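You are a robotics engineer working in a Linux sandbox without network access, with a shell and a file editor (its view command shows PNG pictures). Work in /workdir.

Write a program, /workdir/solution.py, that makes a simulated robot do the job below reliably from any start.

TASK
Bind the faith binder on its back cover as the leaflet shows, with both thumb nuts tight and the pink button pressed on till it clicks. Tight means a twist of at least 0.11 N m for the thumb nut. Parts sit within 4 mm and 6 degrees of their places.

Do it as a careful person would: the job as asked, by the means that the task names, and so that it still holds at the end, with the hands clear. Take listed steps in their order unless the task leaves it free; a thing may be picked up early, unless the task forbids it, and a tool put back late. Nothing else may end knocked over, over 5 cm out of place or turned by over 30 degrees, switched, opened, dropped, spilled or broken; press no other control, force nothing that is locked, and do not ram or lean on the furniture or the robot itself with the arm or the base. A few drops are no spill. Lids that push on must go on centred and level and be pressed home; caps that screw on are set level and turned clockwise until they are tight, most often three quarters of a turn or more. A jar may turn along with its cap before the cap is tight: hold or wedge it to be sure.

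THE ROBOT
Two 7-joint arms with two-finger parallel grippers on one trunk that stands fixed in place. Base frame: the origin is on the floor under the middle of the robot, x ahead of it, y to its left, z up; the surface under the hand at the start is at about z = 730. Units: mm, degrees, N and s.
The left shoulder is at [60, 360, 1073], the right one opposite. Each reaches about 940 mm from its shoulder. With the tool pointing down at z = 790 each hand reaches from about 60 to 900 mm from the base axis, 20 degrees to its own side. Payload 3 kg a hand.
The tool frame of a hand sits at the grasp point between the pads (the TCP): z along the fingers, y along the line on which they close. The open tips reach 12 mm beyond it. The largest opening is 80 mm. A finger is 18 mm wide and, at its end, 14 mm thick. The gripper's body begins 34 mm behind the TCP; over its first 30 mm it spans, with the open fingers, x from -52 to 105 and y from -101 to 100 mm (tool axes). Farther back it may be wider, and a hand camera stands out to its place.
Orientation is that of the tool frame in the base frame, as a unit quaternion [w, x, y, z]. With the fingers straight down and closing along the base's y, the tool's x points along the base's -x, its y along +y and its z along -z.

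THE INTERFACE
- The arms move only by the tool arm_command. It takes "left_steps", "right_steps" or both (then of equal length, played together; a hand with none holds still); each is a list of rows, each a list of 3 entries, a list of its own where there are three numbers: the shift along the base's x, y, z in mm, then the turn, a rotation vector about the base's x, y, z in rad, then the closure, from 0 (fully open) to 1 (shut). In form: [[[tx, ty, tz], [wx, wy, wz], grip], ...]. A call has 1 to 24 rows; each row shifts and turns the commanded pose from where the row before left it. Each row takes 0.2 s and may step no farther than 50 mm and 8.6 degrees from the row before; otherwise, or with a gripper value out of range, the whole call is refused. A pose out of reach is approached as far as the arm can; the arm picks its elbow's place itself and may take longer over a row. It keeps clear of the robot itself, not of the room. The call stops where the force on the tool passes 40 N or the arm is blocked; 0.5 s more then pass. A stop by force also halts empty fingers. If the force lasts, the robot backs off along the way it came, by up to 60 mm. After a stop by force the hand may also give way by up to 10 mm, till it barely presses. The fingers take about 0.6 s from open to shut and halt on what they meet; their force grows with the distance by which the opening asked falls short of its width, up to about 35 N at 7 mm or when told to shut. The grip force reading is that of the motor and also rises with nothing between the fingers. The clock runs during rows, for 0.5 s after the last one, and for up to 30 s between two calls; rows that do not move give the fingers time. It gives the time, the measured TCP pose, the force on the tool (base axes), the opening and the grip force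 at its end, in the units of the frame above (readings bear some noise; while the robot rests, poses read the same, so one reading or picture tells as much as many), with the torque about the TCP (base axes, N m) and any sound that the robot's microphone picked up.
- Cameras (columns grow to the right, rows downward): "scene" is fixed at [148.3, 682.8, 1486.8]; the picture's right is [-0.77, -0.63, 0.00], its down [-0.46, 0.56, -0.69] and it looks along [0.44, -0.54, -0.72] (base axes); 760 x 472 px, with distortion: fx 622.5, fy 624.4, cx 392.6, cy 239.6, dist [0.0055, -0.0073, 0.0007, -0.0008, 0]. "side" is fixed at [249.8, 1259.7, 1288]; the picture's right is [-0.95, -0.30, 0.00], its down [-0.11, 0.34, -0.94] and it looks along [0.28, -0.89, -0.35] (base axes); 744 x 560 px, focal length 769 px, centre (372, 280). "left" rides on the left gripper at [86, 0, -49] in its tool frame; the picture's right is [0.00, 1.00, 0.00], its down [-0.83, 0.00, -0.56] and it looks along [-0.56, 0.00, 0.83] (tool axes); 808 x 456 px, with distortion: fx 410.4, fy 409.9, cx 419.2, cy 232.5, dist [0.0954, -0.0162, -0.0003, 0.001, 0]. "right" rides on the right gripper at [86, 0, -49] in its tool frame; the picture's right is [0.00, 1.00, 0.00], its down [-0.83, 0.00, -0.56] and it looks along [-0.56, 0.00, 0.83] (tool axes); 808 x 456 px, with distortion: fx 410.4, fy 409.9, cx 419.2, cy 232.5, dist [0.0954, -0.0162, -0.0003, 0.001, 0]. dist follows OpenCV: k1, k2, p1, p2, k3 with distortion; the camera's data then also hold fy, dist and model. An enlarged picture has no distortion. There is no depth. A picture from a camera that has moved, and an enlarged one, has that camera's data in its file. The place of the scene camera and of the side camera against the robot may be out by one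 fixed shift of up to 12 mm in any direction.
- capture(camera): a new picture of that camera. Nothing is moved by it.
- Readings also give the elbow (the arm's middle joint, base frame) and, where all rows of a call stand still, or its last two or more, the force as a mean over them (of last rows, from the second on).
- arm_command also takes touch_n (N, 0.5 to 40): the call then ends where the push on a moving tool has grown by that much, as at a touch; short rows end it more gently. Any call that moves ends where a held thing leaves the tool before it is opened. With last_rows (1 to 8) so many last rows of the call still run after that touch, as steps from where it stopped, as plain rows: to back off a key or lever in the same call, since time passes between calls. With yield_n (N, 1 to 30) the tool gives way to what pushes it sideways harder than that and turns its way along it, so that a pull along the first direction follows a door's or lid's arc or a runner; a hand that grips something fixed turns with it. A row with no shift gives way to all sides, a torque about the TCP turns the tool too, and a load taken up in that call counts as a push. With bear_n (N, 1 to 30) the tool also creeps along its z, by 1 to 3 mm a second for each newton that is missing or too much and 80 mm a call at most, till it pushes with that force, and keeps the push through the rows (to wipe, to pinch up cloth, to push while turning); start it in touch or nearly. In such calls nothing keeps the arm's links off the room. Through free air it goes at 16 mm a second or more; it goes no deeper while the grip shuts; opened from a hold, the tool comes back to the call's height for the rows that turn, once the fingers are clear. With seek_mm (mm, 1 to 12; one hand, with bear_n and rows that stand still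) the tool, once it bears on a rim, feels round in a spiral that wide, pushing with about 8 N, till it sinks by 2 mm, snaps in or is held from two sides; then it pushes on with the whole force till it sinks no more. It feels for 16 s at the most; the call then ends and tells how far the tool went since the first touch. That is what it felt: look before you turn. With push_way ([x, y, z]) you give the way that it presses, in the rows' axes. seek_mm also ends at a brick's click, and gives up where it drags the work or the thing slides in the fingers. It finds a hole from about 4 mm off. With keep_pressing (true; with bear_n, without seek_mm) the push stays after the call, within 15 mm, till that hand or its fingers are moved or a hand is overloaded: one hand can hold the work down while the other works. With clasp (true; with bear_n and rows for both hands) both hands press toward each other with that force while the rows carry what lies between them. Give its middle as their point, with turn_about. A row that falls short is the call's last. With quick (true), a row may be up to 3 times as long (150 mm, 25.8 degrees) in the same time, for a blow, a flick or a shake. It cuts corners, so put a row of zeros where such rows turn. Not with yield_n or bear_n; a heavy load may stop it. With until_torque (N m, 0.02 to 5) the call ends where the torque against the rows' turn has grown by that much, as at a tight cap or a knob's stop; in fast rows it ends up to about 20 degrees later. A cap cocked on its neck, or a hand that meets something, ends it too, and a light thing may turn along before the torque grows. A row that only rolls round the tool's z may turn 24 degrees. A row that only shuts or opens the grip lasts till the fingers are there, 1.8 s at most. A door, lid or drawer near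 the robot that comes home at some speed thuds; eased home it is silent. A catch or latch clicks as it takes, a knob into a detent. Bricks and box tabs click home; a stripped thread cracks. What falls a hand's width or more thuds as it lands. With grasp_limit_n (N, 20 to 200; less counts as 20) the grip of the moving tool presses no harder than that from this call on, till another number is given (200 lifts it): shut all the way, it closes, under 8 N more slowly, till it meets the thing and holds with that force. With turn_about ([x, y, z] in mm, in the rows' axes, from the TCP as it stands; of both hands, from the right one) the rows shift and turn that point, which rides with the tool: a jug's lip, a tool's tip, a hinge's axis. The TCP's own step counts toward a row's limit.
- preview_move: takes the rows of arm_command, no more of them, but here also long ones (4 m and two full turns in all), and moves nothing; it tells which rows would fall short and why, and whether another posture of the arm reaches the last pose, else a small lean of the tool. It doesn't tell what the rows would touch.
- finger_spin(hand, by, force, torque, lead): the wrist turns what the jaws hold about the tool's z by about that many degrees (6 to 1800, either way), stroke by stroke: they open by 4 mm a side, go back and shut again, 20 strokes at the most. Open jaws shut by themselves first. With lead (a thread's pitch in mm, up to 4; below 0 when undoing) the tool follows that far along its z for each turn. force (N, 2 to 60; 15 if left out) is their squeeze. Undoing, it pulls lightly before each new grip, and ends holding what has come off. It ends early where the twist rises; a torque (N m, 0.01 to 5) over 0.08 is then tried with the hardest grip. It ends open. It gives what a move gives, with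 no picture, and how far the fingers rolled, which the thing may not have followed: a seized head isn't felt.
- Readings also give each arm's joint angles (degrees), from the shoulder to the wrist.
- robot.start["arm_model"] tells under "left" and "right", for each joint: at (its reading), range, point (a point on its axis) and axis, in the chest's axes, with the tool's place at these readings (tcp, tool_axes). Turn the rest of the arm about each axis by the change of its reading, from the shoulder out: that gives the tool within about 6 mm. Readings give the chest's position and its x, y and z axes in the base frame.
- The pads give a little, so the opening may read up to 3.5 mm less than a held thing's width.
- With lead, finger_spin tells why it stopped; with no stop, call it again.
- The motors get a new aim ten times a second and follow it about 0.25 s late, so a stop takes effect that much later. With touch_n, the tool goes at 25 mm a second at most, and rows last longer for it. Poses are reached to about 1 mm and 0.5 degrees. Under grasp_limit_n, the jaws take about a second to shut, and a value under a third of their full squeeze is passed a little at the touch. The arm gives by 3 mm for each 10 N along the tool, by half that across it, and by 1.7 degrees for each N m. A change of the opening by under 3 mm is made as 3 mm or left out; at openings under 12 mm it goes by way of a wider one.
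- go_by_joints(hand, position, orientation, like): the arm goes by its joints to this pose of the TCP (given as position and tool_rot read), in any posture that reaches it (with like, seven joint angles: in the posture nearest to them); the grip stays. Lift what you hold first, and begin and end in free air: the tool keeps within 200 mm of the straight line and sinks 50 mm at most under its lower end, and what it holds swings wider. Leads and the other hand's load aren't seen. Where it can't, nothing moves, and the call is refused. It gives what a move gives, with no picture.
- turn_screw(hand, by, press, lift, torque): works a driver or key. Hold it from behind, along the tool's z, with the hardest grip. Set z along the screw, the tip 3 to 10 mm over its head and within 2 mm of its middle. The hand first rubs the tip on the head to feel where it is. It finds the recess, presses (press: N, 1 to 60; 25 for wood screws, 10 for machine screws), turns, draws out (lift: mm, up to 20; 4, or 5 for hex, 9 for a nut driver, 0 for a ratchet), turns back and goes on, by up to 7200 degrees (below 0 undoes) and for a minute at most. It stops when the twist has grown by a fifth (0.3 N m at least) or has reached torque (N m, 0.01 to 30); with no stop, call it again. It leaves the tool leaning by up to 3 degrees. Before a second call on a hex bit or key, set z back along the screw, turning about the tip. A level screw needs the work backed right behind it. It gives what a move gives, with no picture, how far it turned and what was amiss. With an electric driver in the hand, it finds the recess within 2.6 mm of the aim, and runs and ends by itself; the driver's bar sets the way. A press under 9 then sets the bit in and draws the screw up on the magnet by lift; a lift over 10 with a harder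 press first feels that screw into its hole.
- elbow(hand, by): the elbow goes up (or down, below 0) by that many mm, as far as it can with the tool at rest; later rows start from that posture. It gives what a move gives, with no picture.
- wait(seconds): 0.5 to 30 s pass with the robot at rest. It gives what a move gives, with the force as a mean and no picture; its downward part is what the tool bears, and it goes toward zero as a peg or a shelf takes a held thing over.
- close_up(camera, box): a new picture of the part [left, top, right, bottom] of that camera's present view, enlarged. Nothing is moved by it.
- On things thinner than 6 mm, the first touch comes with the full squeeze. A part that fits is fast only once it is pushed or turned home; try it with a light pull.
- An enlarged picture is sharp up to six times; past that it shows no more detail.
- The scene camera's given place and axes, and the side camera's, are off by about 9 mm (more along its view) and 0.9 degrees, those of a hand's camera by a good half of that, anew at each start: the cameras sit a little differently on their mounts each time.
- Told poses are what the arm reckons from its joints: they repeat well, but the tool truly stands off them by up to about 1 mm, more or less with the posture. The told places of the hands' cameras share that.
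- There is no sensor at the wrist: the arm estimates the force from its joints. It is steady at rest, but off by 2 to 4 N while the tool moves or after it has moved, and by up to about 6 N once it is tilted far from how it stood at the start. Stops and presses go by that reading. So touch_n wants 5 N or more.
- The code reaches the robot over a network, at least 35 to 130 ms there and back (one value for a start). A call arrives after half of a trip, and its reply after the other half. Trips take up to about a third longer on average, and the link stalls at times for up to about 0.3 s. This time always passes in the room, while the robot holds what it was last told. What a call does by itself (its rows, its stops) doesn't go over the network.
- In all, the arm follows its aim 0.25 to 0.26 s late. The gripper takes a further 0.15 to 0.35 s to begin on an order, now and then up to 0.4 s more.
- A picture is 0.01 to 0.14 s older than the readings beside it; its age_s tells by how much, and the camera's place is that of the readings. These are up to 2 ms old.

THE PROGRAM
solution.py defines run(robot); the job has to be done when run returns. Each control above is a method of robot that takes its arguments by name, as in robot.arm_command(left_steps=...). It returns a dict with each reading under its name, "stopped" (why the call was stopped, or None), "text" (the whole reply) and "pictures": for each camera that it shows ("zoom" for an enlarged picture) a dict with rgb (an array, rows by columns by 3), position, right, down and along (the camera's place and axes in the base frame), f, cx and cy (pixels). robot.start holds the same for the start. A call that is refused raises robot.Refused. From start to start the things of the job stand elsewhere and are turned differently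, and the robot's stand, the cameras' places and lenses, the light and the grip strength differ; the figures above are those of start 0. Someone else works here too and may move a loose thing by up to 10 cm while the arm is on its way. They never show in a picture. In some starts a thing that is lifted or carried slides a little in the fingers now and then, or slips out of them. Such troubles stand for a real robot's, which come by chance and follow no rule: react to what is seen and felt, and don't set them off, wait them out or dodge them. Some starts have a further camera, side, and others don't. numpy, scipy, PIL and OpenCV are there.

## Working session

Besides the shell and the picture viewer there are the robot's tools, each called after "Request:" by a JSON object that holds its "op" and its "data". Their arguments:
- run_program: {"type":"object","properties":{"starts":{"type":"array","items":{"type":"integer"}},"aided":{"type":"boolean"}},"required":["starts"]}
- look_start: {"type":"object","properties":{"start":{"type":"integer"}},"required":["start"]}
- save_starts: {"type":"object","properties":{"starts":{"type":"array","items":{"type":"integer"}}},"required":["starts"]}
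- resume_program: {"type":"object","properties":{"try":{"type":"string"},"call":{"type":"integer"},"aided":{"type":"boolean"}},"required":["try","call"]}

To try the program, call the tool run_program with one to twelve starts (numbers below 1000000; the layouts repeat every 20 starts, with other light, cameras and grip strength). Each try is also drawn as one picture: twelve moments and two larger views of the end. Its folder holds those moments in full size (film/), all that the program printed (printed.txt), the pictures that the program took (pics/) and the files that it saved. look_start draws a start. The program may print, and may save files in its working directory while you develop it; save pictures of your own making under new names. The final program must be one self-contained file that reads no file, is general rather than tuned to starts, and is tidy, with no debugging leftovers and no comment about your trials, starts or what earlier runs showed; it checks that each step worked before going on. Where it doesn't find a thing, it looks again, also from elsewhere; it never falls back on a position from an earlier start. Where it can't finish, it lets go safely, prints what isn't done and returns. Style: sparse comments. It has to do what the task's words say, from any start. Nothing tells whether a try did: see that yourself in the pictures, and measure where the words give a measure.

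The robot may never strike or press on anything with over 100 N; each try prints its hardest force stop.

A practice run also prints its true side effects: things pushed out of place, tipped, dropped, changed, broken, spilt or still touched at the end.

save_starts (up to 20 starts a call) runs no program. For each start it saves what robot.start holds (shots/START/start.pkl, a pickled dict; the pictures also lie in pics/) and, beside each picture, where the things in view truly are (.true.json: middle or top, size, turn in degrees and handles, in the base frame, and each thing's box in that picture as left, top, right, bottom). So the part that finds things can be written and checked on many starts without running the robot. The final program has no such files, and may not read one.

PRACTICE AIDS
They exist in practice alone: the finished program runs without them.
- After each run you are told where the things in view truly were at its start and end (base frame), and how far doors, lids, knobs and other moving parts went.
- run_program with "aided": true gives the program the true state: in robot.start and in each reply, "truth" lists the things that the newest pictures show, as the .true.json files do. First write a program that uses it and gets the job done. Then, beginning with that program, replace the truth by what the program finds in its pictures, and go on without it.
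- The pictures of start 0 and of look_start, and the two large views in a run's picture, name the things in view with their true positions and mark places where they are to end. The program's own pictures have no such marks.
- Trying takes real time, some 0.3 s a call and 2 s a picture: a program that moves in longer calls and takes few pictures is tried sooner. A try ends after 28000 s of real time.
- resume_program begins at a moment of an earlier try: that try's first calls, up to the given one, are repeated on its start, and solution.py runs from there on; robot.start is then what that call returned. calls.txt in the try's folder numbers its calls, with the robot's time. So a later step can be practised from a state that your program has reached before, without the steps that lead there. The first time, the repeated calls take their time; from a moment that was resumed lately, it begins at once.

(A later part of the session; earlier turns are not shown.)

View /tmp/a.png

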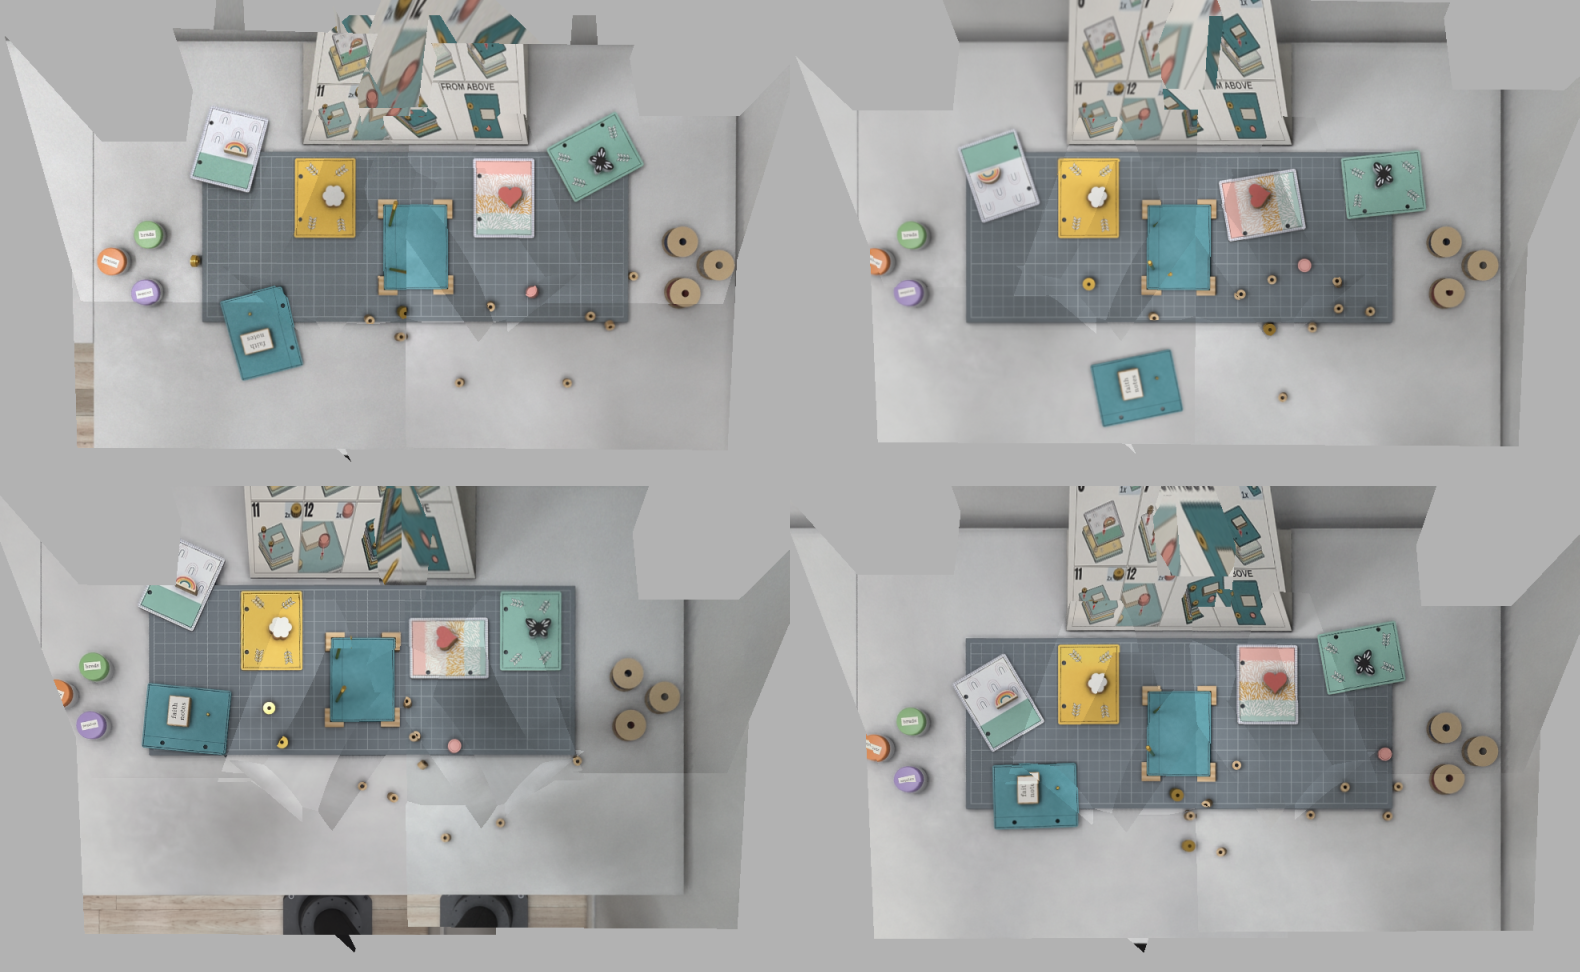

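```bash
cd /workdir && ls -la . dev dev/src && wc -l dev/src/*
```

```text
.:
total 44
drwxr-xr-x  7 agent agent 4096 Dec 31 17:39 .
drwxr-xr-x 22 root  root  4096 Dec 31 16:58 ..
drwxr-xr-x  3 agent agent 4096 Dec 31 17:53 dev
drwxr-xr-x  2 agent agent 4096 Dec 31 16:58 pics
drwxr-xr-x 17 agent agent 4096 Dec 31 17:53 runs
drwxr-xr-x 22 agent agent 4096 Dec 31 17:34 shots
-rw-r--r--  1 agent agent 9173 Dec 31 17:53 solution.py
drwxr-xr-x  3 agent agent 4096 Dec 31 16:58 start0

dev:
total 40
drwxr-xr-x 3 agent agent 4096 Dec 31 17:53 .
drwxr-xr-x 7 agent agent 4096 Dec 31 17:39 ..
-rw-r--r-- 1 agent agent 2594 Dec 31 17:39 base0.py
-rw-r--r-- 1 agent agent 2270 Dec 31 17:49 collect.py
-rw-r--r-- 1 agent agent  370 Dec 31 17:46 dbg.py
-rw-r--r-- 1 agent agent  431 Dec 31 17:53 kin.py
-rw-r--r-- 1 agent agent  673 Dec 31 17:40 mont.py
-rw-r--r-- 1 agent agent 2452 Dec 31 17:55 off.py
drwxr-xr-x 2 agent agent 4096 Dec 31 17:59 src
-rw-r--r-- 1 agent agent  725 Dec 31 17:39 tr.py

dev/src:
total 52
drwxr-xr-x 2 agent agent 4096 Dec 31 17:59 .
drwxr-xr-x 3 agent agent 4096 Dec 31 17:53 ..
-rw-r--r-- 1 agent agent 1835 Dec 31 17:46 a_head.py
-rw-r--r-- 1 agent agent 1607 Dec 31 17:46 b_view.py
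-rw-r--r-- 1 agent agent 4928 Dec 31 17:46 c_arm.py
-rw-r--r-- 1 agent agent 4140 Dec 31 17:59 d_calib.py
-rw-r--r-- 1 agent agent 7990 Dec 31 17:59 e_fit.py
-rw-r--r-- 1 agent agent 2241 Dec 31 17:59 f_parts.py
-rw-r--r-- 1 agent agent 7861 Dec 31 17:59 g_bench.py
   78 dev/src/a_head.py
   36 dev/src/b_view.py
  102 dev/src/c_arm.py
   88 dev/src/d_calib.py
  178 dev/src/e_fit.py
   37 dev/src/f_parts.py
  156 dev/src/g_bench.py
  675 total
```

```bash
cd /workdir && cat dev/src/a_head.py dev/src/b_view.py dev/src/c_arm.py
```

```text
"""Binds the faith binder: pages and spacers onto the two posts, then cover, thumb nuts and button."""
from dataclasses import dataclass, replace

import cv2
import numpy as np
from scipy import ndimage, optimize
from scipy.spatial.transform import Rotation

TABLE, MAT = 730.0, 738.0
TIP = 12.0
UP = np.array([0.0, 0.0, 1.0])


class Trouble(Exception):
    """A step did not work; it can be tried again after a new look."""


def vec(*v):
    return np.array(v, float)


def unit(v):
    return v / np.linalg.norm(v, axis=-1, keepdims=True)


def norm(v):
    return float(np.linalg.norm(v))


def turn(rotvec):
    return Rotation.from_rotvec(rotvec).as_matrix()


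def spin(degrees):
    return turn(UP * np.radians(degrees))


def azimuth(v):
    return float(np.degrees(np.arctan2(v[1], v[0])))


def wrap(degrees):
    return (degrees + 180) % 360 - 180


def lean(axis):
    return float(np.degrees(np.arccos(min(1.0, abs(axis[2])))))


def tool(yaw, pitch=0.0, roll=0.0):
    """Fingers down, camera side toward yaw; a positive pitch raises the camera side."""
    return spin(yaw) @ np.diag([1.0, -1.0, -1.0]) @ Rotation.from_euler("YX", [pitch, roll], degrees=True).as_matrix()


def angles(R):
    yaw, pitch, roll = Rotation.from_matrix(R @ np.diag([1.0, -1.0, -1.0])).as_euler("ZYX", degrees=True)
    return vec(yaw, -pitch, roll)


@dataclass
class Pose:
    p: np.ndarray
    R: np.ndarray

    def __matmul__(self, other):
        return Pose(self.p + self.R @ other.p, self.R @ other.R)

    def __call__(self, points):
        return np.asarray(points, float) @ self.R.T + self.p

    def inverse(self):
        return Pose(-self.R.T @ self.p, self.R.T)

    def shifted(self, by):
        return Pose(self.p + by, self.R)

    def nudged(self, step):
        return Pose(self.p + step[:3], turn(step[3:]) @ self.R)


class View:
    """A pinhole picture with its camera's pose."""

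    def __init__(self, picture, fix, gain):
        axes = np.column_stack([picture[k] for k in ("right", "down", "along")])
        self.told = Pose(np.array(picture["position"], float), Rotation.from_matrix(axes).as_matrix())
        self.camera = self.told @ fix
        self.f, self.centre = picture["f"], vec(picture["cx"], picture["cy"])
        self.raw = np.asarray(picture["rgb"], np.uint8)
        self.rgb = self.raw.astype(np.float32) * gain.astype(np.float32)
        self.size = vec(*self.raw.shape[1::-1])

    def project(self, points):
        local = (np.asarray(points, float) - self.camera.p) @ self.camera.R
        return local[..., :2] / np.maximum(local[..., 2:], 1e-3) * self.f + self.centre

    def ray(self, pixels):
        flat = (np.asarray(pixels, float) - self.centre) / self.f
        return unit(np.concatenate([flat, np.ones_like(flat[..., :1])], -1)) @ self.camera.R.T

    def on_plane(self, pixels, z):
        ray = self.ray(pixels)
        return self.camera.p + ray * (z - self.camera.p[2]) / ray[..., 2:]

    def inside(self, pixels, margin=1):
        return np.all((pixels >= margin) & (pixels <= self.size - 1 - margin), -1)

    def sample(self, pixels, image=None):
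        pixels = np.clip(pixels, -1e4, 1e4).astype(np.float32)
        return cv2.remap(self.rgb if image is None else image, pixels[..., 0], pixels[..., 1], cv2.INTER_LINEAR)

    def scale(self, point):
        """Pixels per mm at a point."""
        return self.f / max(1.0, (point - self.camera.p) @ self.camera.R[:, 2])


class Arm:
    def __init__(self, robot, name):
        self.robot, self.name = robot, name
        self.side = 1 if name == "left" else -1
        self.shoulder = vec(*robot.start["chest position"]) + robot.start["arm_model"][name]["point"][0]
        self.fix, self.gain = Pose(np.zeros(3), np.eye(3)), np.ones(3)
        self.lens = robot.start["pictures"][name]
        self.closure = 0.0
        self.read(robot.start)
        self.aim = self.pose
        self.mounts = [self.pose.inverse() @ View(self.lens, self.fix, self.gain).told]

    def read(self, reply):
        w, *xyz = reply[self.name + "_tool_rot"]
        self.pose = Pose(vec(*reply[self.name + "_position"]), Rotation.from_quat([*xyz, w]).as_matrix())
        self.width = reply[self.name + "_width"]
        self.force = vec(*reply[self.name + "_wrist_force"])
        self.reply = reply
        return reply

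    @property
    def told_mount(self):
        mean = Rotation.from_matrix([m.R for m in self.mounts]).mean().as_matrix()
        return Pose(np.mean([m.p for m in self.mounts], 0), mean)

    @property
    def mount(self):
        return self.told_mount @ self.fix

    def wrist(self, pose):
        """How far the wrist is from the shoulder, and about where the last joint stands."""
        flange = pose([0, 0, -207])
        back = self.shoulder - flange
        back[2] += 150
        back = unit(back - back @ pose.R[:, 2] * pose.R[:, 2])
        roll = np.degrees(np.arctan2(back @ pose.R[:, 1], back @ pose.R[:, 0]))
        return norm(flange + 88 * back - self.shoulder), wrap(self.side * roll + 45) - 45

    def slack(self, pose):
        """Margin to the ends of the reach in mm, or to those of the last joint in degrees."""
        reach, roll = self.wrist(pose)
        return min(712 - reach, reach - 260, 108 - roll, roll + 200)

    def unwound(self, pose):
        yaw, pitch, roll = angles(pose.R)
        near = 180 + azimuth(pose.p - self.shoulder) + self.side * self.wrist(pose)[1]
        return vec(near + wrap(yaw - near), pitch, roll)

    def send(self, rows, **options):
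        rows = [[list(map(float, shift)), list(map(float, rotvec)), self.closure] for shift, rotvec in rows]
        for first in range(0, len(rows), 24):
            batch = rows[first:first + 24]
            reply = self.read(self.robot.arm_command(**{self.name + "_steps": batch}, **options))
            for shift, rotvec, _ in batch:
                self.aim = self.aim.nudged(np.r_[shift, rotvec])
            if reply["stopped"] or norm(self.aim.p - self.pose.p) > 3:
                self.aim = self.pose
                break
        return reply

    def rows(self, goal, step):
        first, last = self.unwound(self.aim), self.unwound(goal)
        count = 1 + int(1.25 * max(norm(goal.p - self.aim.p) / step, norm(last - first) / 7.5))
        share = np.linspace(0, 1, count + 1)
        share = (share + share ** 2 * (3 - 2 * share)) / 2
        path = [Pose(self.aim.p + s * (goal.p - self.aim.p), tool(*(first + s * (last - first)))) for s in share]
        return [(b.p - a.p, Rotation.from_matrix(b.R @ a.R.T).as_rotvec()) for a, b in zip(path, path[1:])]

    def move(self, goal, step=45):
        reply = self.send(self.rows(goal, step) + [(np.zeros(3), np.zeros(3))])
        off = Rotation.from_matrix(goal.R @ self.pose.R.T).magnitude()
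        if norm(goal.p - self.pose.p) > 4 or off > 0.04:
            self.aim = self.pose
            raise Trouble(f"the {self.name} arm did not get there ({reply['stopped']})")

    def jaws(self, opening, **options):
        self.closure = float(np.clip(1 - opening / 80, 0, 1))
        return self.send([(np.zeros(3), np.zeros(3))], **options)

    def look(self, point=None, field=None):
        """A picture of the whole view, or of a field that many mm high around a point."""
        size = vec(*self.lens["rgb"].shape[1::-1])
        box = np.r_[0, 0, size]
        if point is not None:
            local = (self.pose @ self.mount).inverse()(point)
            flat = local[:2] / local[2]
            pixel = flat * (1 + self.lens.get("dist", [0])[0] * flat @ flat) * self.lens["f"]
            half = size / 2 * np.clip(field * self.lens["f"] / local[2] / size[1], 1 / 6, 1)
            middle = np.clip(pixel + [self.lens["cx"], self.lens["cy"]], half, size - half)
            box = np.r_[middle - half, middle + half]
        reply = self.robot.close_up(camera=self.name, box=[int(round(v)) for v in box])
        view = View(reply["pictures"]["zoom"], self.fix, self.gain)
        self.mounts.append(self.pose.inverse() @ view.told)
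        view.hand, view.opening = view.told @ self.told_mount.inverse(), self.width
        return view

    def facing(self, point, distance, R):
        """The tool pose at which the camera looks straight at a point."""
        camera = Pose(np.zeros(3), R) @ self.mount
        return Pose(point - camera([0, 0, distance]), R)
```

```bash
cd /workdir && cat dev/src/d_calib.py dev/src/e_fit.py
```

```text
class Plan:
    """A level plane, as a raster with rows along x and columns along y."""

    def __init__(self, low, high, step, z=MAT):
        self.low, self.step, self.z = np.array(low, float), step, z
        self.shape = tuple(np.ceil((np.array(high) - self.low) / step).astype(int))

    def point(self, cells):
        flat = self.low + np.asarray(cells, float) * self.step
        return np.concatenate([flat, np.full_like(flat[..., :1], self.z)], -1)

    def cell(self, points):
        return (np.asarray(points, float)[..., :2] - self.low) / self.step

    def points(self):
        return self.point(np.moveaxis(np.indices(self.shape), 0, -1))

    def draw(self, view, points):
        """The picture at some of the plane's points, and where it is valid."""
        pixels = view.project(points)
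        blur = 0.4 * view.scale(points.mean((0, 1))) * self.step
        image = cv2.GaussianBlur(view.rgb, (0, 0), blur) if blur > 0.6 else view.rgb
        return view.sample(pixels, image), view.inside(pixels) & ~behind_fingers(view, points)


def behind_fingers(view, points, margin=4.0):
    """Which points the view's own fingers may hide."""
    eye = view.hand.inverse()(view.camera.p)
    way = view.hand.inverse()(points) - eye
    way[..., 1] += 1e-6
    hidden = np.zeros(way.shape[:-1], bool)
    for side in (-1, 1):
        near, far = side * (view.opening / 2 - margin), side * (view.opening / 2 + 26 + margin)
        corners = vec(-10 - margin, min(near, far), -60), vec(10 + margin, max(near, far), TIP + margin)
        a, b = [(corner - eye) / way for corner in corners]
        enter, leave = np.minimum(a, b).max(-1), np.maximum(a, b).min(-1)
        hidden |= (enter < leave) & (enter < 1)
    return hidden


def calibrate(views, middle):
    """The correction of a hand camera's mounting that makes its pictures of the mat agree."""
    plan = Plan(middle[:2] - 230, middle[:2] + 230, 0.7)
    sift, matcher = cv2.SIFT_create(1500), cv2.BFMatcher(crossCheck=True)
    found = []
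    for view in views:
        image, valid = plan.draw(view, plan.points())
        grey = np.clip(image.mean(-1) * 150 / np.median(image[valid]), 0, 255).astype(np.uint8)
        marks, codes = sift.detectAndCompute(grey, ndimage.binary_erosion(valid, iterations=10).astype(np.uint8))
        found.append((plan.point([m.pt[::-1] for m in marks]), codes))
    pairs = []
    for i, j in zip(*np.triu_indices(len(views), 1)):
        matches = matcher.match(found[i][1], found[j][1])
        a, b = found[i][0][[m.queryIdx for m in matches]], found[j][0][[m.trainIdx for m in matches]]
        close = np.linalg.norm(a - b, axis=1) < 40
        if close.sum() < 15:
            continue
        agree = cv2.findHomography(a[close, :2], b[close, :2], cv2.RANSAC, 1.5)[1].ravel() > 0
        if agree.sum() >= 15:
            pairs.append([(view.told, view.ray(view.project(spots[close][agree])) @ view.camera.R)
                          for view, spots in ((views[i], a), (views[j], b))])
    if len(pairs) < len(views):
        raise Trouble("too few marks were seen to check the camera")

    def misses(x):
        fix = Pose(x[:3], turn(x[3:] / 100))
        out = [x[:3] / 10, x[3:] / 2]
        for pair in pairs:
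            (p, u), (q, v) = [((told @ fix).p, rays @ (told @ fix).R.T) for told, rays in pair]
            across = np.cross(u, v)
            weight = 4 / np.sqrt(len(u))
            height = p[2] + u[:, 2] * np.sum(np.cross(q - p, v) * across, 1) / np.sum(across ** 2, 1)
            out += [weight * (unit(across) @ (q - p)) / 0.4, weight * (height - MAT - 3) / 2.5]
        return np.concatenate(out)

    x = optimize.least_squares(misses, np.zeros(6)).x
    x = optimize.least_squares(misses, x, loss="soft_l1", f_scale=0.5).x
    return Pose(x[:3], turn(x[3:] / 100))


def white_balance(view):
    """Gains that make the bare table, the brighter part of the view, a neutral light grey."""
    pixels = view.raw[::4, ::4].reshape(-1, 3).astype(float)
    light = pixels.mean(1)
    table = np.median(pixels[(light > np.percentile(light, 55)) & (pixels.max(1) < 250)], 0)
    return 190 / table


def ring(radius, z, count, middle=(0, 0)):
    a = np.linspace(0, 2 * np.pi, count, endpoint=False)
    out = np.column_stack([np.cos(a), np.sin(a), 0 * a])
    return out * radius + [*middle, z], np.cross(UP, out)


def line(a, b, count):
    a, b = np.array(a, float), np.array(b, float)
    return np.linspace(a, b, count), np.tile(unit(b - a), (count, 1))


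def joined(pieces):
    return [np.concatenate(column) for column in zip(*pieces)]


def flanks(eye, radius, low, high, count):
    if norm(eye[:2]) < 0.2 * norm(eye):
        return []
    half = np.degrees(np.arccos(radius / norm(eye[:2])))
    feet = [spin(azimuth(eye) + side * half)[:, 0] * radius for side in (-1, 1)]
    return [line(foot + UP * low, foot + UP * high, count) for foot in feet]


def cylinder(eye, radius, low, high):
    """The edges of a cylinder along z that an eye sees."""
    pieces = flanks(eye, radius, low + 0.5, high - 0.5, int(high - low))
    for z, open_to_eye in ((low, eye[2] < low), (high, eye[2] > high)):
        points, tangents = ring(radius, z, 48)
        keep = open_to_eye | (points[:, :2] @ eye[:2] > radius ** 2)
        pieces.append((points[keep], tangents[keep]))
    return joined(pieces)


@dataclass(frozen=True)
class Drum:
    """A round part. Its frame lies in its middle, with z along its axis."""
    name: str
    colour: str
    radius: float
    height: float
    rings: tuple
    collar: tuple = (0, 0)
    either_way: bool = False

    def outline(self, eye):
        high = self.height / 2
        shoulder = self.collar[1] - high
        pieces = [cylinder(eye, self.radius, shoulder, high)]
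        if self.collar[1]:
            points, tangents = cylinder(eye, self.collar[0], -high, shoulder)
            crossing = points + (eye - points) * (shoulder - points[:, 2:]) / (eye[2] - points[:, 2:])
            keep = (eye[2] < shoulder) | (np.linalg.norm(crossing[:, :2], axis=1) > self.radius)
            pieces.append((points[keep], tangents[keep]))
        if abs(eye[2]) > 0.2 * norm(eye):
            pieces.append(ring(self.rings[int(eye[2] < 0)], np.sign(eye[2]) * high, 32))
        return joined(pieces)

    def hull(self):
        high = self.height / 2
        rims = (self.radius, high), (self.radius, self.collar[1] - high), (self.collar[0] or self.radius, -high)
        return np.vstack([ring(radius, z, 24)[0] for radius, z in rims])

    def tilt(self, pose):
        return lean(pose.R[:, 2]) if self.either_way or pose.R[2, 2] > 0 else 180 - lean(pose.R[:, 2])


@dataclass(frozen=True)
class Pin:
    """The chamfered end of a post or stud. Its frame lies in the middle of its top."""
    radius: float
    chamfer: float
    length: float

    def outline(self, eye):
        rim, tangents = ring(self.radius, -self.chamfer, 40)
        top = ring(self.radius - self.chamfer, 0, 40)[0]
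        facing = unit(rim * [1, 1, 0]) @ unit(eye)
        slope = facing + unit(eye)[2]
        side, end = (facing < 0) & (slope > 0), slope <= 0
        return joined([(rim[side], tangents[side]), (top[end], tangents[end])]
                      + flanks(eye, self.radius, -self.length, -self.chamfer, 12))


@dataclass(frozen=True)
class Sheet:
    """A page or cover. Its frame lies in the middle of its top face, with x toward the holes.

    patches are (colour, weight, x range, y range), the first one its main colour; knob is the box of its ornament.
    """
    name: str
    half: tuple
    thickness: float
    patches: tuple = ()
    knob: tuple = ()

    @property
    def holes(self):
        return np.array([[self.half[0] - 12, side * POST_GAP / 2, 0] for side in (-1, 1)])

    def outline(self, eye):
        x, y = self.half
        pieces = [line((s * x, 6 - y, 0), (s * x, y - 6, 0), 36) for s in (-1, 1)]
        pieces += [line((6 - x, s * y, 0), (x - 6, s * y, 0), 28) for s in (-1, 1)]
        if self.knob:
            pieces += [ring(HOLE, 0, 24, middle[:2]) for middle in self.holes]
        return joined(pieces)

    def hull(self):
        x, y = self.half
        return block((-x, x), (-y, y), (-self.thickness, -self.thickness), 12)


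def block(xs, ys, zs, step):
    """A lattice of points that fills a box."""
    axes = [np.linspace(low, high, 1 + int(np.ceil((high - low) / step))) for low, high in (xs, ys, zs)]
    return np.stack(np.meshgrid(*axes), -1).reshape(-1, 3)


def edges(view, points, tangents, reach):
    """Looks across a model's edges, that many mm each way, for the edges in the picture."""
    pixels = view.project(points)
    along = unit(view.project(points + 0.1 * tangents) - pixels + 1e-9)
    across = along[:, ::-1] * [-1, 1]
    scale = view.scale(points.mean(0))
    span = max(reach * scale, 3.0)
    stride = max(0.5, span / 14)
    offsets = np.arange(-np.ceil(span / stride) - 5, np.ceil(span / stride) + 6) * stride
    profile = sum(view.sample(pixels[:, None] + offsets[:, None] * across[:, None] + k * stride * along[:, None])
                  for k in (-3, -1.5, 0, 1.5, 3))
    profile = np.log(profile / 5 + 25)
    profile += 1.5 * (profile - profile.mean(-1, keepdims=True))
    width = max(1.3, 1.0 / stride)
    slope = np.linalg.norm(ndimage.gaussian_filter1d(profile, width, axis=1, order=1), axis=-1) * width * 2.5
    best = 5 + np.argmax((np.minimum(slope, 0.5 + 0.2 * slope) * np.exp(-(offsets / span) ** 2))[:, 5:-5], 1)
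    rows = np.arange(len(points))
    for _ in range(2):
        best = np.clip(best + np.sign(slope[rows, best + 1] - slope[rows, best - 1]).astype(int)
                       * (slope[rows, best] < np.maximum(slope[rows, best + 1], slope[rows, best - 1])), 2, len(offsets) - 3)
    before, peak, after = (slope[rows, best + k] for k in (-1, 0, 1))
    shift = offsets[best] + stride * np.clip((after - before) / np.maximum(2 * (2 * peak - before - after), 1e-6), -1, 1)
    seen = view.inside(pixels, min(span, 8)) & view.inside(pixels + shift[:, None] * across, 3)
    seen &= ~behind_fingers(view, points, 0.3)
    return across, shift / scale, np.clip((peak - 0.04) / 0.12, 0, 1) * seen, seen


def fit(model, pose, views, reaches=(3, 2, 1.2, 0.7, 0.4), give=(30, 30, 30, 30, 30, 30)):
    """Moves a model's pose till its edges lie on those in the views.

    give tells how far it may depart from the first guess, in mm and degrees.
    Returns the pose and the share of its edges that was found.
    """
    stiffness = 1 / (np.array(give, float) * np.r_[1, 1, 1, np.radians([1, 1, 1])])
    total = np.zeros(6)
    for reach in np.repeat(reaches, 2):
        slopes, misses, weights, found = [], [], [], []
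        for view in views:
            points, tangents = model.outline(pose.inverse()(view.camera.p))
            points, tangents = pose(points), tangents @ pose.R.T
            across, miss, strength, seen = edges(view, points, tangents, reach)
            scale = view.scale(points.mean(0))
            pull = np.column_stack([np.sum((view.project(points + 0.01 * e) - view.project(points)) * across, 1)
                                    for e in np.eye(3)]) / 0.01 / scale
            tolerance = max(reach / 3, 0.6 / scale)
            slopes.append(np.hstack([pull, np.cross(points - pose.p, pull)]))
            misses.append(miss)
            weights.append(np.column_stack([strength, np.full(len(miss), tolerance)]))
            found.append((strength * np.exp(-(miss / max(0.25, 1.2 / scale)) ** 2))[seen])
        slopes, misses, (strength, tolerance) = np.vstack(slopes), np.concatenate(misses), np.vstack(weights).T
        step = np.zeros(6)
        for _ in range(4):
            weight = strength / (1 + ((misses - slopes @ step) / tolerance) ** 2) ** 2 / (2 * tolerance) ** 2
            step = np.linalg.solve(slopes.T * weight @ slopes + np.diag(stiffness ** 2),
                                   slopes.T * weight @ misses - stiffness ** 2 * total)
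        pose, total = pose.nudged(step), total + step
    found = np.concatenate(found)
    return pose, float(found.sum() / max(len(found), 20))
```

```bash
cd /workdir && cat dev/src/f_parts.py dev/src/g_bench.py dev/dbg.py dev/off.py dev/collect.py
```

```text
HOLE, POST_GAP, KNOB = 4.0, 80.0, 10.0
POST_HEIGHT = 68.0

# Colours as log(red / green), log(blue / green) and log brightness, and the spread of their hue and brightness.
COLOURS = {
    "mat": (-0.06, 0.04, 4.85, 0.045, 0.45), "table": (0.0, 0.0, 5.25, 0.06, 0.6),
    "white": (0.0, -0.01, 5.42, 0.06, 0.25), "black": (0.0, 0.0, 4.1, 0.15, 0.45),
    "teal": (-0.43, 0.06, 4.92, 0.12, 0.5), "mint": (-0.245, -0.07, 5.1, 0.08, 0.4),
    "yellow": (0.18, -0.68, 5.09, 0.2, 0.4), "arc": (0.13, -0.14, 5.17, 0.14, 0.4),
    "pink": (0.22, -0.04, 5.3, 0.08, 0.4), "red": (0.57, -0.04, 4.94, 0.2, 0.5),
    "orange": (0.1, -0.17, 5.32, 0.12, 0.4), "wood": (0.15, -0.23, 4.95, 0.12, 0.9),
    "brass": (0.17, -0.62, 4.9, 0.26, 1.2), "rose": (0.29, -0.03, 5.1, 0.12, 0.8),
}

SPACER = Drum("spacer", "wood", 8.0, 10.0, (3.5, 3.5), either_way=True)
NUT = Drum("thumb nut", "brass", 10.9, 12.0, (3.2, 3.2), (7.0, 3.0))
BUTTON = Drum("button", "rose", 12.0, 10.0, (9.4, 3.0))
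POST, STUD = Pin(3.0, 1.2, 10.0), Pin(2.5, 0.5, 4.0)
STUD_TOP = vec(-12, 42, 5)

PAGE, COVER = (57, 74), (60, 78)
GREEN = Sheet("green page", PAGE, 3.0, (("mint", 2, (-57, 57), (-74, 74)), ("black", 1, (-22, -8), (-6, 6))),
              ((-38, 8), (-17, 17)))
YELLOW = Sheet("yellow page", PAGE, 3.0, (("yellow", 2, (-57, 57), (-74, 74)), ("white", 1, (-26, -4), (-11, 11))),
               ((-35, 5), (-18.5, 18.5)))
RAINBOW = Sheet("rainbow page", PAGE, 3.0, (("mint", 2, (-52, 52), (21, 69)), ("arc", 1, (-26, -4), (-6, 4)),
                                            ("white", 1, (12, 52), (-69, 16))), ((-37, 7), (-11, 11)))
STRIPED = Sheet("striped page", PAGE, 3.0, (("pink", 2, (-52, 52), (-69, -44)), ("red", 1, (-25, -5), (-10, 4)),
                                            ("orange", 1, (12, 50), (-2, 27))), ((-36, 6), (-18.5, 20)))
FRONT = Sheet("front cover", COVER, 4.0, (("teal", 2, (-60, 60), (-78, 78)), ("white", 1, (-32, 8), (-25, 1))),
              ((-39, 15), (-31, 7)))
BACK = Sheet("back cover", COVER, 4.0, (("teal", 2, (-60, 60), (-78, 78)),) + tuple(
    ("wood", 0.25, xs, ys) for xs in ((-64, -44), (44, 64)) for ys in ((-85, -81), (81, 85))))
CUTTING_MAT = Sheet("mat", (400, 162), MAT - TABLE)
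PAGES = GREEN, YELLOW, RAINBOW, STRIPED


def hues(rgb):
    red, green, blue = np.moveaxis(np.log(rgb + 12), -1, 0)
    return np.stack([red - green, blue - green, (red + green + blue) / 3], -1)


def likeness(hue, colour):
    *mean, spread, shade = COLOURS[colour]
    off = (hue - np.float32(mean)) / np.float32([spread, spread, shade])
    return np.exp(-np.sum(off ** 2, -1) ** 1.5)


def within(points, xs, ys, margin=0.0):
    return ((points[..., 0] > xs[0] - margin) & (points[..., 0] < xs[1] + margin)
            & (points[..., 1] > ys[0] - margin) & (points[..., 1] < ys[1] + margin))


def span(half):
    return (-half[0], half[0]), (-half[1], half[1])


def disc(radius):
    cells = np.arange(-int(radius), int(radius) + 1)
    return (np.hypot(*np.meshgrid(cells, cells)) <= radius).astype(np.uint8)


def pattern(sheet):
    """Points on and around a sheet, with the colours that they should or should not have."""
    out = []
    for colour, weight, xs, ys in sheet.patches:
        points = block((xs[0] + 1, xs[1] - 1), (ys[0] + 1, ys[1] - 1), (0, 0), 9)
        out.append((colour, weight, points))
    colour, weight, xs, ys = sheet.patches[0]
    if sheet.knob:
        out[0] = colour, weight, out[0][2][~within(out[0][2], *sheet.knob, 2)]
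    around = block((xs[0] - 4, xs[1] + 4), (ys[0] - 4, ys[1] + 4), (0, 0), 9)
    return out + [(colour, -1, around[~within(around, xs, ys, 3)])]


class Bench:
    """What the hand cameras have seen of the table, from above."""

    def __init__(self):
        self.plan = Plan((190, -720), (1100, 760), 1.5)
        self.points = self.plan.points()
        self.hue = np.zeros(self.plan.shape + (3,), np.float32) + np.float32(COLOURS["table"][:3])
        self.grade = np.zeros(self.plan.shape, np.float32)
        self.mat = self.binder = None
        self.sheets, self.stack = {}, [BACK]

    def window(self, points, margin):
        cells = self.plan.cell(points).reshape(-1, 2)
        pad = margin / self.plan.step
        low = np.clip(cells.min(0) - pad, 0, np.array(self.plan.shape) - 2).astype(int)
        high = np.clip(cells.max(0) + pad + 1, low + 2, self.plan.shape).astype(int)
        return np.s_[low[0]:high[0], low[1]:high[1]]

    def add(self, views):
        """Lays new pictures over the old ones, each where it looks down best."""
        self.grade = np.minimum(self.grade, 0.3)
        for view in views:
            rays = view.ray(block((0, view.size[0]), (0, view.size[1]), (0, 0), 200)[:, :2])
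            drop = view.camera.p[2] - MAT
            part = self.window(view.camera.p + rays * drop / np.maximum(-rays[:, 2:], 0.3), 5)
            points = self.points[part]
            image, valid = self.plan.draw(view, points)
            distance = np.linalg.norm(points - view.camera.p, axis=-1)
            grade = valid * (drop / distance) ** 2 * np.minimum(1.5, (450 / distance) ** 0.5)
            better = grade > self.grade[part]
            self.hue[part][better], self.grade[part][better] = hues(image)[better], grade[better]

    def erase(self, model, pose):
        part = self.window(pose(model.hull()), 14)
        half = model.half if isinstance(model, Sheet) else (model.radius,) * 2
        local = pose.inverse()(self.points[part]) if isinstance(model, Sheet) else self.points[part] - pose.p
        self.hue[part][within(local, *span(half), 9)] = COLOURS["table"][:3]
        self.sheets.pop(model, None)

    def at(self, raster, points):
        cells = np.clip(np.rint(self.plan.cell(points)).astype(int), 0, np.array(self.plan.shape) - 1)
        return raster[cells[..., 0], cells[..., 1]]

    def surface(self, point):
        return MAT if within(self.mat.inverse()(point), *span(CUTTING_MAT.half)) else TABLE

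    def find_mat(self):
        mask = (cv2.blur(likeness(self.hue, "mat"), (7, 7)) > 0.55).astype(np.uint8)
        labels, count = ndimage.label(cv2.morphologyEx(mask, cv2.MORPH_OPEN, disc(3)))
        areas = np.bincount(labels.ravel())[1:]
        if not count or areas.max() * self.plan.step ** 2 < 40000:
            return None
        cells = np.argwhere(np.isin(labels, 1 + np.flatnonzero(areas > areas.max() / 5)))
        middle, (a, b), angle = cv2.minAreaRect(cells.astype(np.float32))
        yaw = 90 + wrap(2 * (angle + (90 if b > a else 0) - 90)) / 2
        return Pose(self.plan.point(middle), spin(yaw))

    def find_sheet(self, sheet):
        """The level pose at which a sheet's colours match best, and how well."""
        marks = pattern(sheet)
        rasters = {colour: likeness(cv2.blur(self.hue, (3, 3)), colour) for colour, _, _ in marks}
        if self.binder is not None and sheet is not BACK:
            rasters[marks[0][0]] *= ~self.behind_mat(self.points)
            if self.stack[-1].patches[0][0] == marks[0][0]:
                rasters[marks[0][0]] *= 1 - 0.5 * within(self.binder.inverse()(self.points), *span(COVER))
        total = sum(weight for _, weight, _ in marks if weight > 0)
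        centre = marks[0][2].mean(0)

        def best(spots, yaws):
            scores = [sum(weight * self.at(rasters[colour], spots[:, None] + (points - centre) @ spin(yaw).T).mean(1)
                          for colour, weight, points in marks) / total for yaw in yaws]
            yaw, spot = np.unravel_index(np.argmax(scores), np.shape(scores))
            return spots[spot], yaws[yaw], np.max(scores)

        spots = self.points[::4, ::4][cv2.blur(rasters[marks[0][0]], (13, 13))[::4, ::4] > 0.35]
        if not len(spots):
            return None, 0.0
        spot, yaw, _ = best(spots, np.arange(0, 360, 7.5))
        spot, yaw, score = best(spot + block((-6, 6), (-6, 6), (0, 0), 1.5), yaw + np.arange(-7.5, 8, 1.5))
        return Pose(spot - spin(yaw) @ centre + UP * sheet.thickness, spin(yaw)), score

    def behind_mat(self, points):
        """Where the leaflet stands."""
        return within(self.mat.inverse()(points), (-225, 225), (-1000, -CUTTING_MAT.half[1] - 4))

    def find_drums(self):
        """Places that have the colour and size of a small part: (how well, model, place)."""
        step = self.plan.step
        barred = self.behind_mat(self.points) | (self.grade == 0)
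        local = self.binder.inverse()(self.points)
        barred |= within(local, *span(COVER), 11) & (np.abs(local[..., 0]) > 32) & (np.abs(local[..., 1]) > 50)
        for hole in BACK.holes:
            barred |= np.linalg.norm(local - hole, axis=-1) < 13
        printed = within(local, *span(COVER), 8)
        for sheet, pose in [*self.sheets.items(), (self.stack[-1], self.binder)]:
            part = self.window(pose(sheet.hull()), 6)
            local = pose.inverse()(self.points[part])
            printed[part] |= within(local, *span(sheet.half), 1)
            if sheet.knob:
                barred[part] |= within(local, *sheet.knob, 7)
        found = []
        for drum in (SPACER, NUT, BUTTON):
            like = likeness(self.hue, drum.colour)
            if drum is NUT:
                like = np.maximum(like, (self.hue[..., 1] < -0.08) & (self.hue[..., 2] > 5.4) & ~printed)
            inner, gap, outer = (disc(r / step) for r in (drum.radius - 0.5, drum.radius + 6, drum.radius + 11))
            outer = outer - np.pad(gap, (len(outer) - len(gap)) // 2)
            mean = lambda kernel: cv2.filter2D(like.astype(np.float32), -1, kernel / kernel.sum())
            score = (mean(inner) - 1.6 * mean(outer)) * ~barred
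            peaks = (score == cv2.dilate(score, disc(drum.radius / step))) & (score > 0.25)
            found += [(s * (0.4 if on else 1), drum, p) for s, p, on in zip(score[peaks], self.points[peaks], printed[peaks])]
        kept = []
        for item in sorted(found, key=lambda item: -item[0] * item[1].radius):
            if all(norm(item[2] - other[2]) > 0.75 * (item[1].radius + other[1].radius) for other in kept):
                kept.append(item)
        return kept


import pickle as _pk, os as _os
_LOG = []
def _keep(tag, view, **extra):
    ok, buf = cv2.imencode('.png', view.raw)
    _LOG.append(dict(tag=tag, png=buf.tobytes(), p=view.told.p, R=view.told.R, f=view.f, c=view.centre, hand=(view.hand.p, view.hand.R), opening=view.opening, **extra))
def _save(**extra):
    _pk.dump(dict(log=_LOG, **extra), open('log.pkl', 'wb'))
# offline helpers
import glob,pickle,sys,types,numpy as np,cv2
src=''.join(open(f).read() for f in sorted(glob.glob('/workdir/dev/src/*.py')))
open('/tmp/sol_off.py','w').write(src); sys.path.insert(0,'/tmp')
from sol_off import *
import sol_off as S
I=Pose(np.zeros(3),np.eye(3))
def mkview(e,fix=None,gain=None):
    rgb=cv2.imdecode(np.frombuffer(e['png'],np.uint8),1)
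    if fix is None: fix=Pose(*e['fix']) if 'fix' in e else I
    if gain is None: gain=e.get('gain',np.ones(3))
    v=View(dict(rgb=rgb,position=e['p'],right=e['R'][:,0],down=e['R'][:,1],along=e['R'][:,2],f=e['f'],cx=e['c'][0],cy=e['c'][1]),fix,gain)
    v.hand=Pose(*e['hand']); v.opening=e['opening']; v.e=e
    return v
def load(run): return pickle.load(open(f'/workdir/runs/{run}/log.pkl','rb'))
def wr(path,im): cv2.imwrite(path,np.clip(im,0,255).astype(np.uint8)[...,::-1])
def grid(ims,cols):
    H=max(i.shape[0] for i in ims); W=max(i.shape[1] for i in ims)
    ims=[cv2.copyMakeBorder(np.clip(i,0,255).astype(np.uint8),0,H-i.shape[0],0,W-i.shape[1],cv2.BORDER_CONSTANT) for i in ims]
    while len(ims)%cols: ims.append(np.zeros_like(ims[0]))
    return np.vstack([np.hstack(ims[k:k+cols]) for k in range(0,len(ims),cols)])
import os
RUNS=['006_start12']+['007_start%d'%k for k in (1,6,9,13,18,19)]
def calibrated(run):
    D=load(run); f=f'/workdir/runs/{run}/fix.pkl'
    if os.path.exists(f): fx=pickle.load(open(f,'rb'))
    else:
        fx={}
        for arm,s in (('left',1),('right',-1)):
            E=[e for e in D['log'] if e['arm']==arm][:6]
            x=calibrate([mkview(e) for e in E],vec(660,s*170,0)); fx[arm]=(x.p,x.R)
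        pickle.dump(fx,open(f,'wb'))
    gn={e['arm']:white_balance(mkview(e)) for e in D['log'] if e['tag']=='near'}
    for e in D['log']: e['fix']=fx[e['arm']]; e['gain']=gn[e['arm']]
    return D
def overlay(v,model,pose,im=None,col=(255,0,0),r=1):
    im=np.clip(v.rgb,0,255).astype(np.uint8).copy() if im is None else im
    pts,_=model.outline(pose.inverse()(v.camera.p)); pts=pose(pts)
    hid=behind_fingers(v,pts,.3)
    for q,h in zip(v.project(pts),hid):
        if np.all(np.abs(q)<3000): cv2.circle(im,(int(round(q[0]*8)),int(round(q[1]*8))),int(r*8),(0,0,255) if h else col,-1,cv2.LINE_AA,3)
    return im
MODELS={'green':'GREEN','yellow':'YELLOW','rainbow':'RAINBOW','striped':'STRIPED','front':'FRONT','wooden':'SPACER','thumb':'NUT','pink':'BUTTON'}
def model_of(t): return getattr(S,MODELS[t['name'].split()[0]])


def run(robot):
    arms = [Arm(robot, 'left'), Arm(robot, 'right')]
    truth = {}
    def note(r):
        for t in r.get('truth', []): truth[(t['name'], tuple(t['centre']))] = t
    note(robot.start)
    orig = robot.close_up
    def cu(**k):
        r = orig(**k); note(r); return r
    class P:
        def __getattr__(s, n): return cu if n == 'close_up' else getattr(robot, n)
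    for a in arms: a.robot = P()
    park = lambda a: a.move(Pose(vec(380, 440 if a.side > 0 else -330, 1020), tool(180)))
    park(arms[1])
    for a in arms:
        s = a.side
        def shot(tag, pose, *args, **extra):
            try: a.move(pose)
            except Trouble as e: print(tag, e, np.round(pose.p), a.wrist(pose), a.reply[a.name + '_joint angles'])
            v = a.look(*args); _keep(tag, v, arm=a.name, q=a.reply[a.name + '_joint angles'], wrist=a.wrist(a.pose), **extra)
        shot('far', a.facing(vec(770, s * 250, MAT), 450, tool(180, 10)))
        shot('near', a.facing(vec(480, s * 230, MAT), 410, tool(180, 32)))
        spot = vec(640, s * 170, MAT)
        for k, (yaw, pitch) in enumerate(((180, 30), (180 - s * 110, 10), (180 - s * 40, -14), (180 + s * 55, 5))):
            shot('cal%d' % k, a.facing(spot, 280, tool(yaw, pitch)))
        a.move(Pose(vec(420, s * 300, 900), tool(180)))
        for w in (80, 34):
            a.jaws(w); _keep('fingers%d' % w, a.look(), arm=a.name)
        for t in sorted(truth.values(), key=lambda t: t['centre'][1]):
            c = vec(*t['centre'])
            if (c[1] > -40) != (s > 0): continue
            if t['size'][0] < 30:
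                if t['tilt'] == 0 and t['name'] == 'wooden spacer' and np.random.rand() < .5: continue
                shot('smallA', a.facing(c, 190, tool(180, 8)), c, 60, thing=t)
                yaw = 180 + np.random.uniform(-40, 40)
                shot('smallB', Pose(c + [0, 0, 42], tool(yaw, 0)), c, 40, thing=t)
                a.move(a.aim.shifted(UP * 70))
            else:
                for pitch in (20, 10, 0, -10, -20):
                    pose = a.facing(c, 250, tool(180 + azimuth(c - a.shoulder), pitch))
                    if a.slack(pose) > 5: break
                shot('page', pose, c, 210, thing=t)
        park(a)
    _save(truth=list(truth.values()))
```

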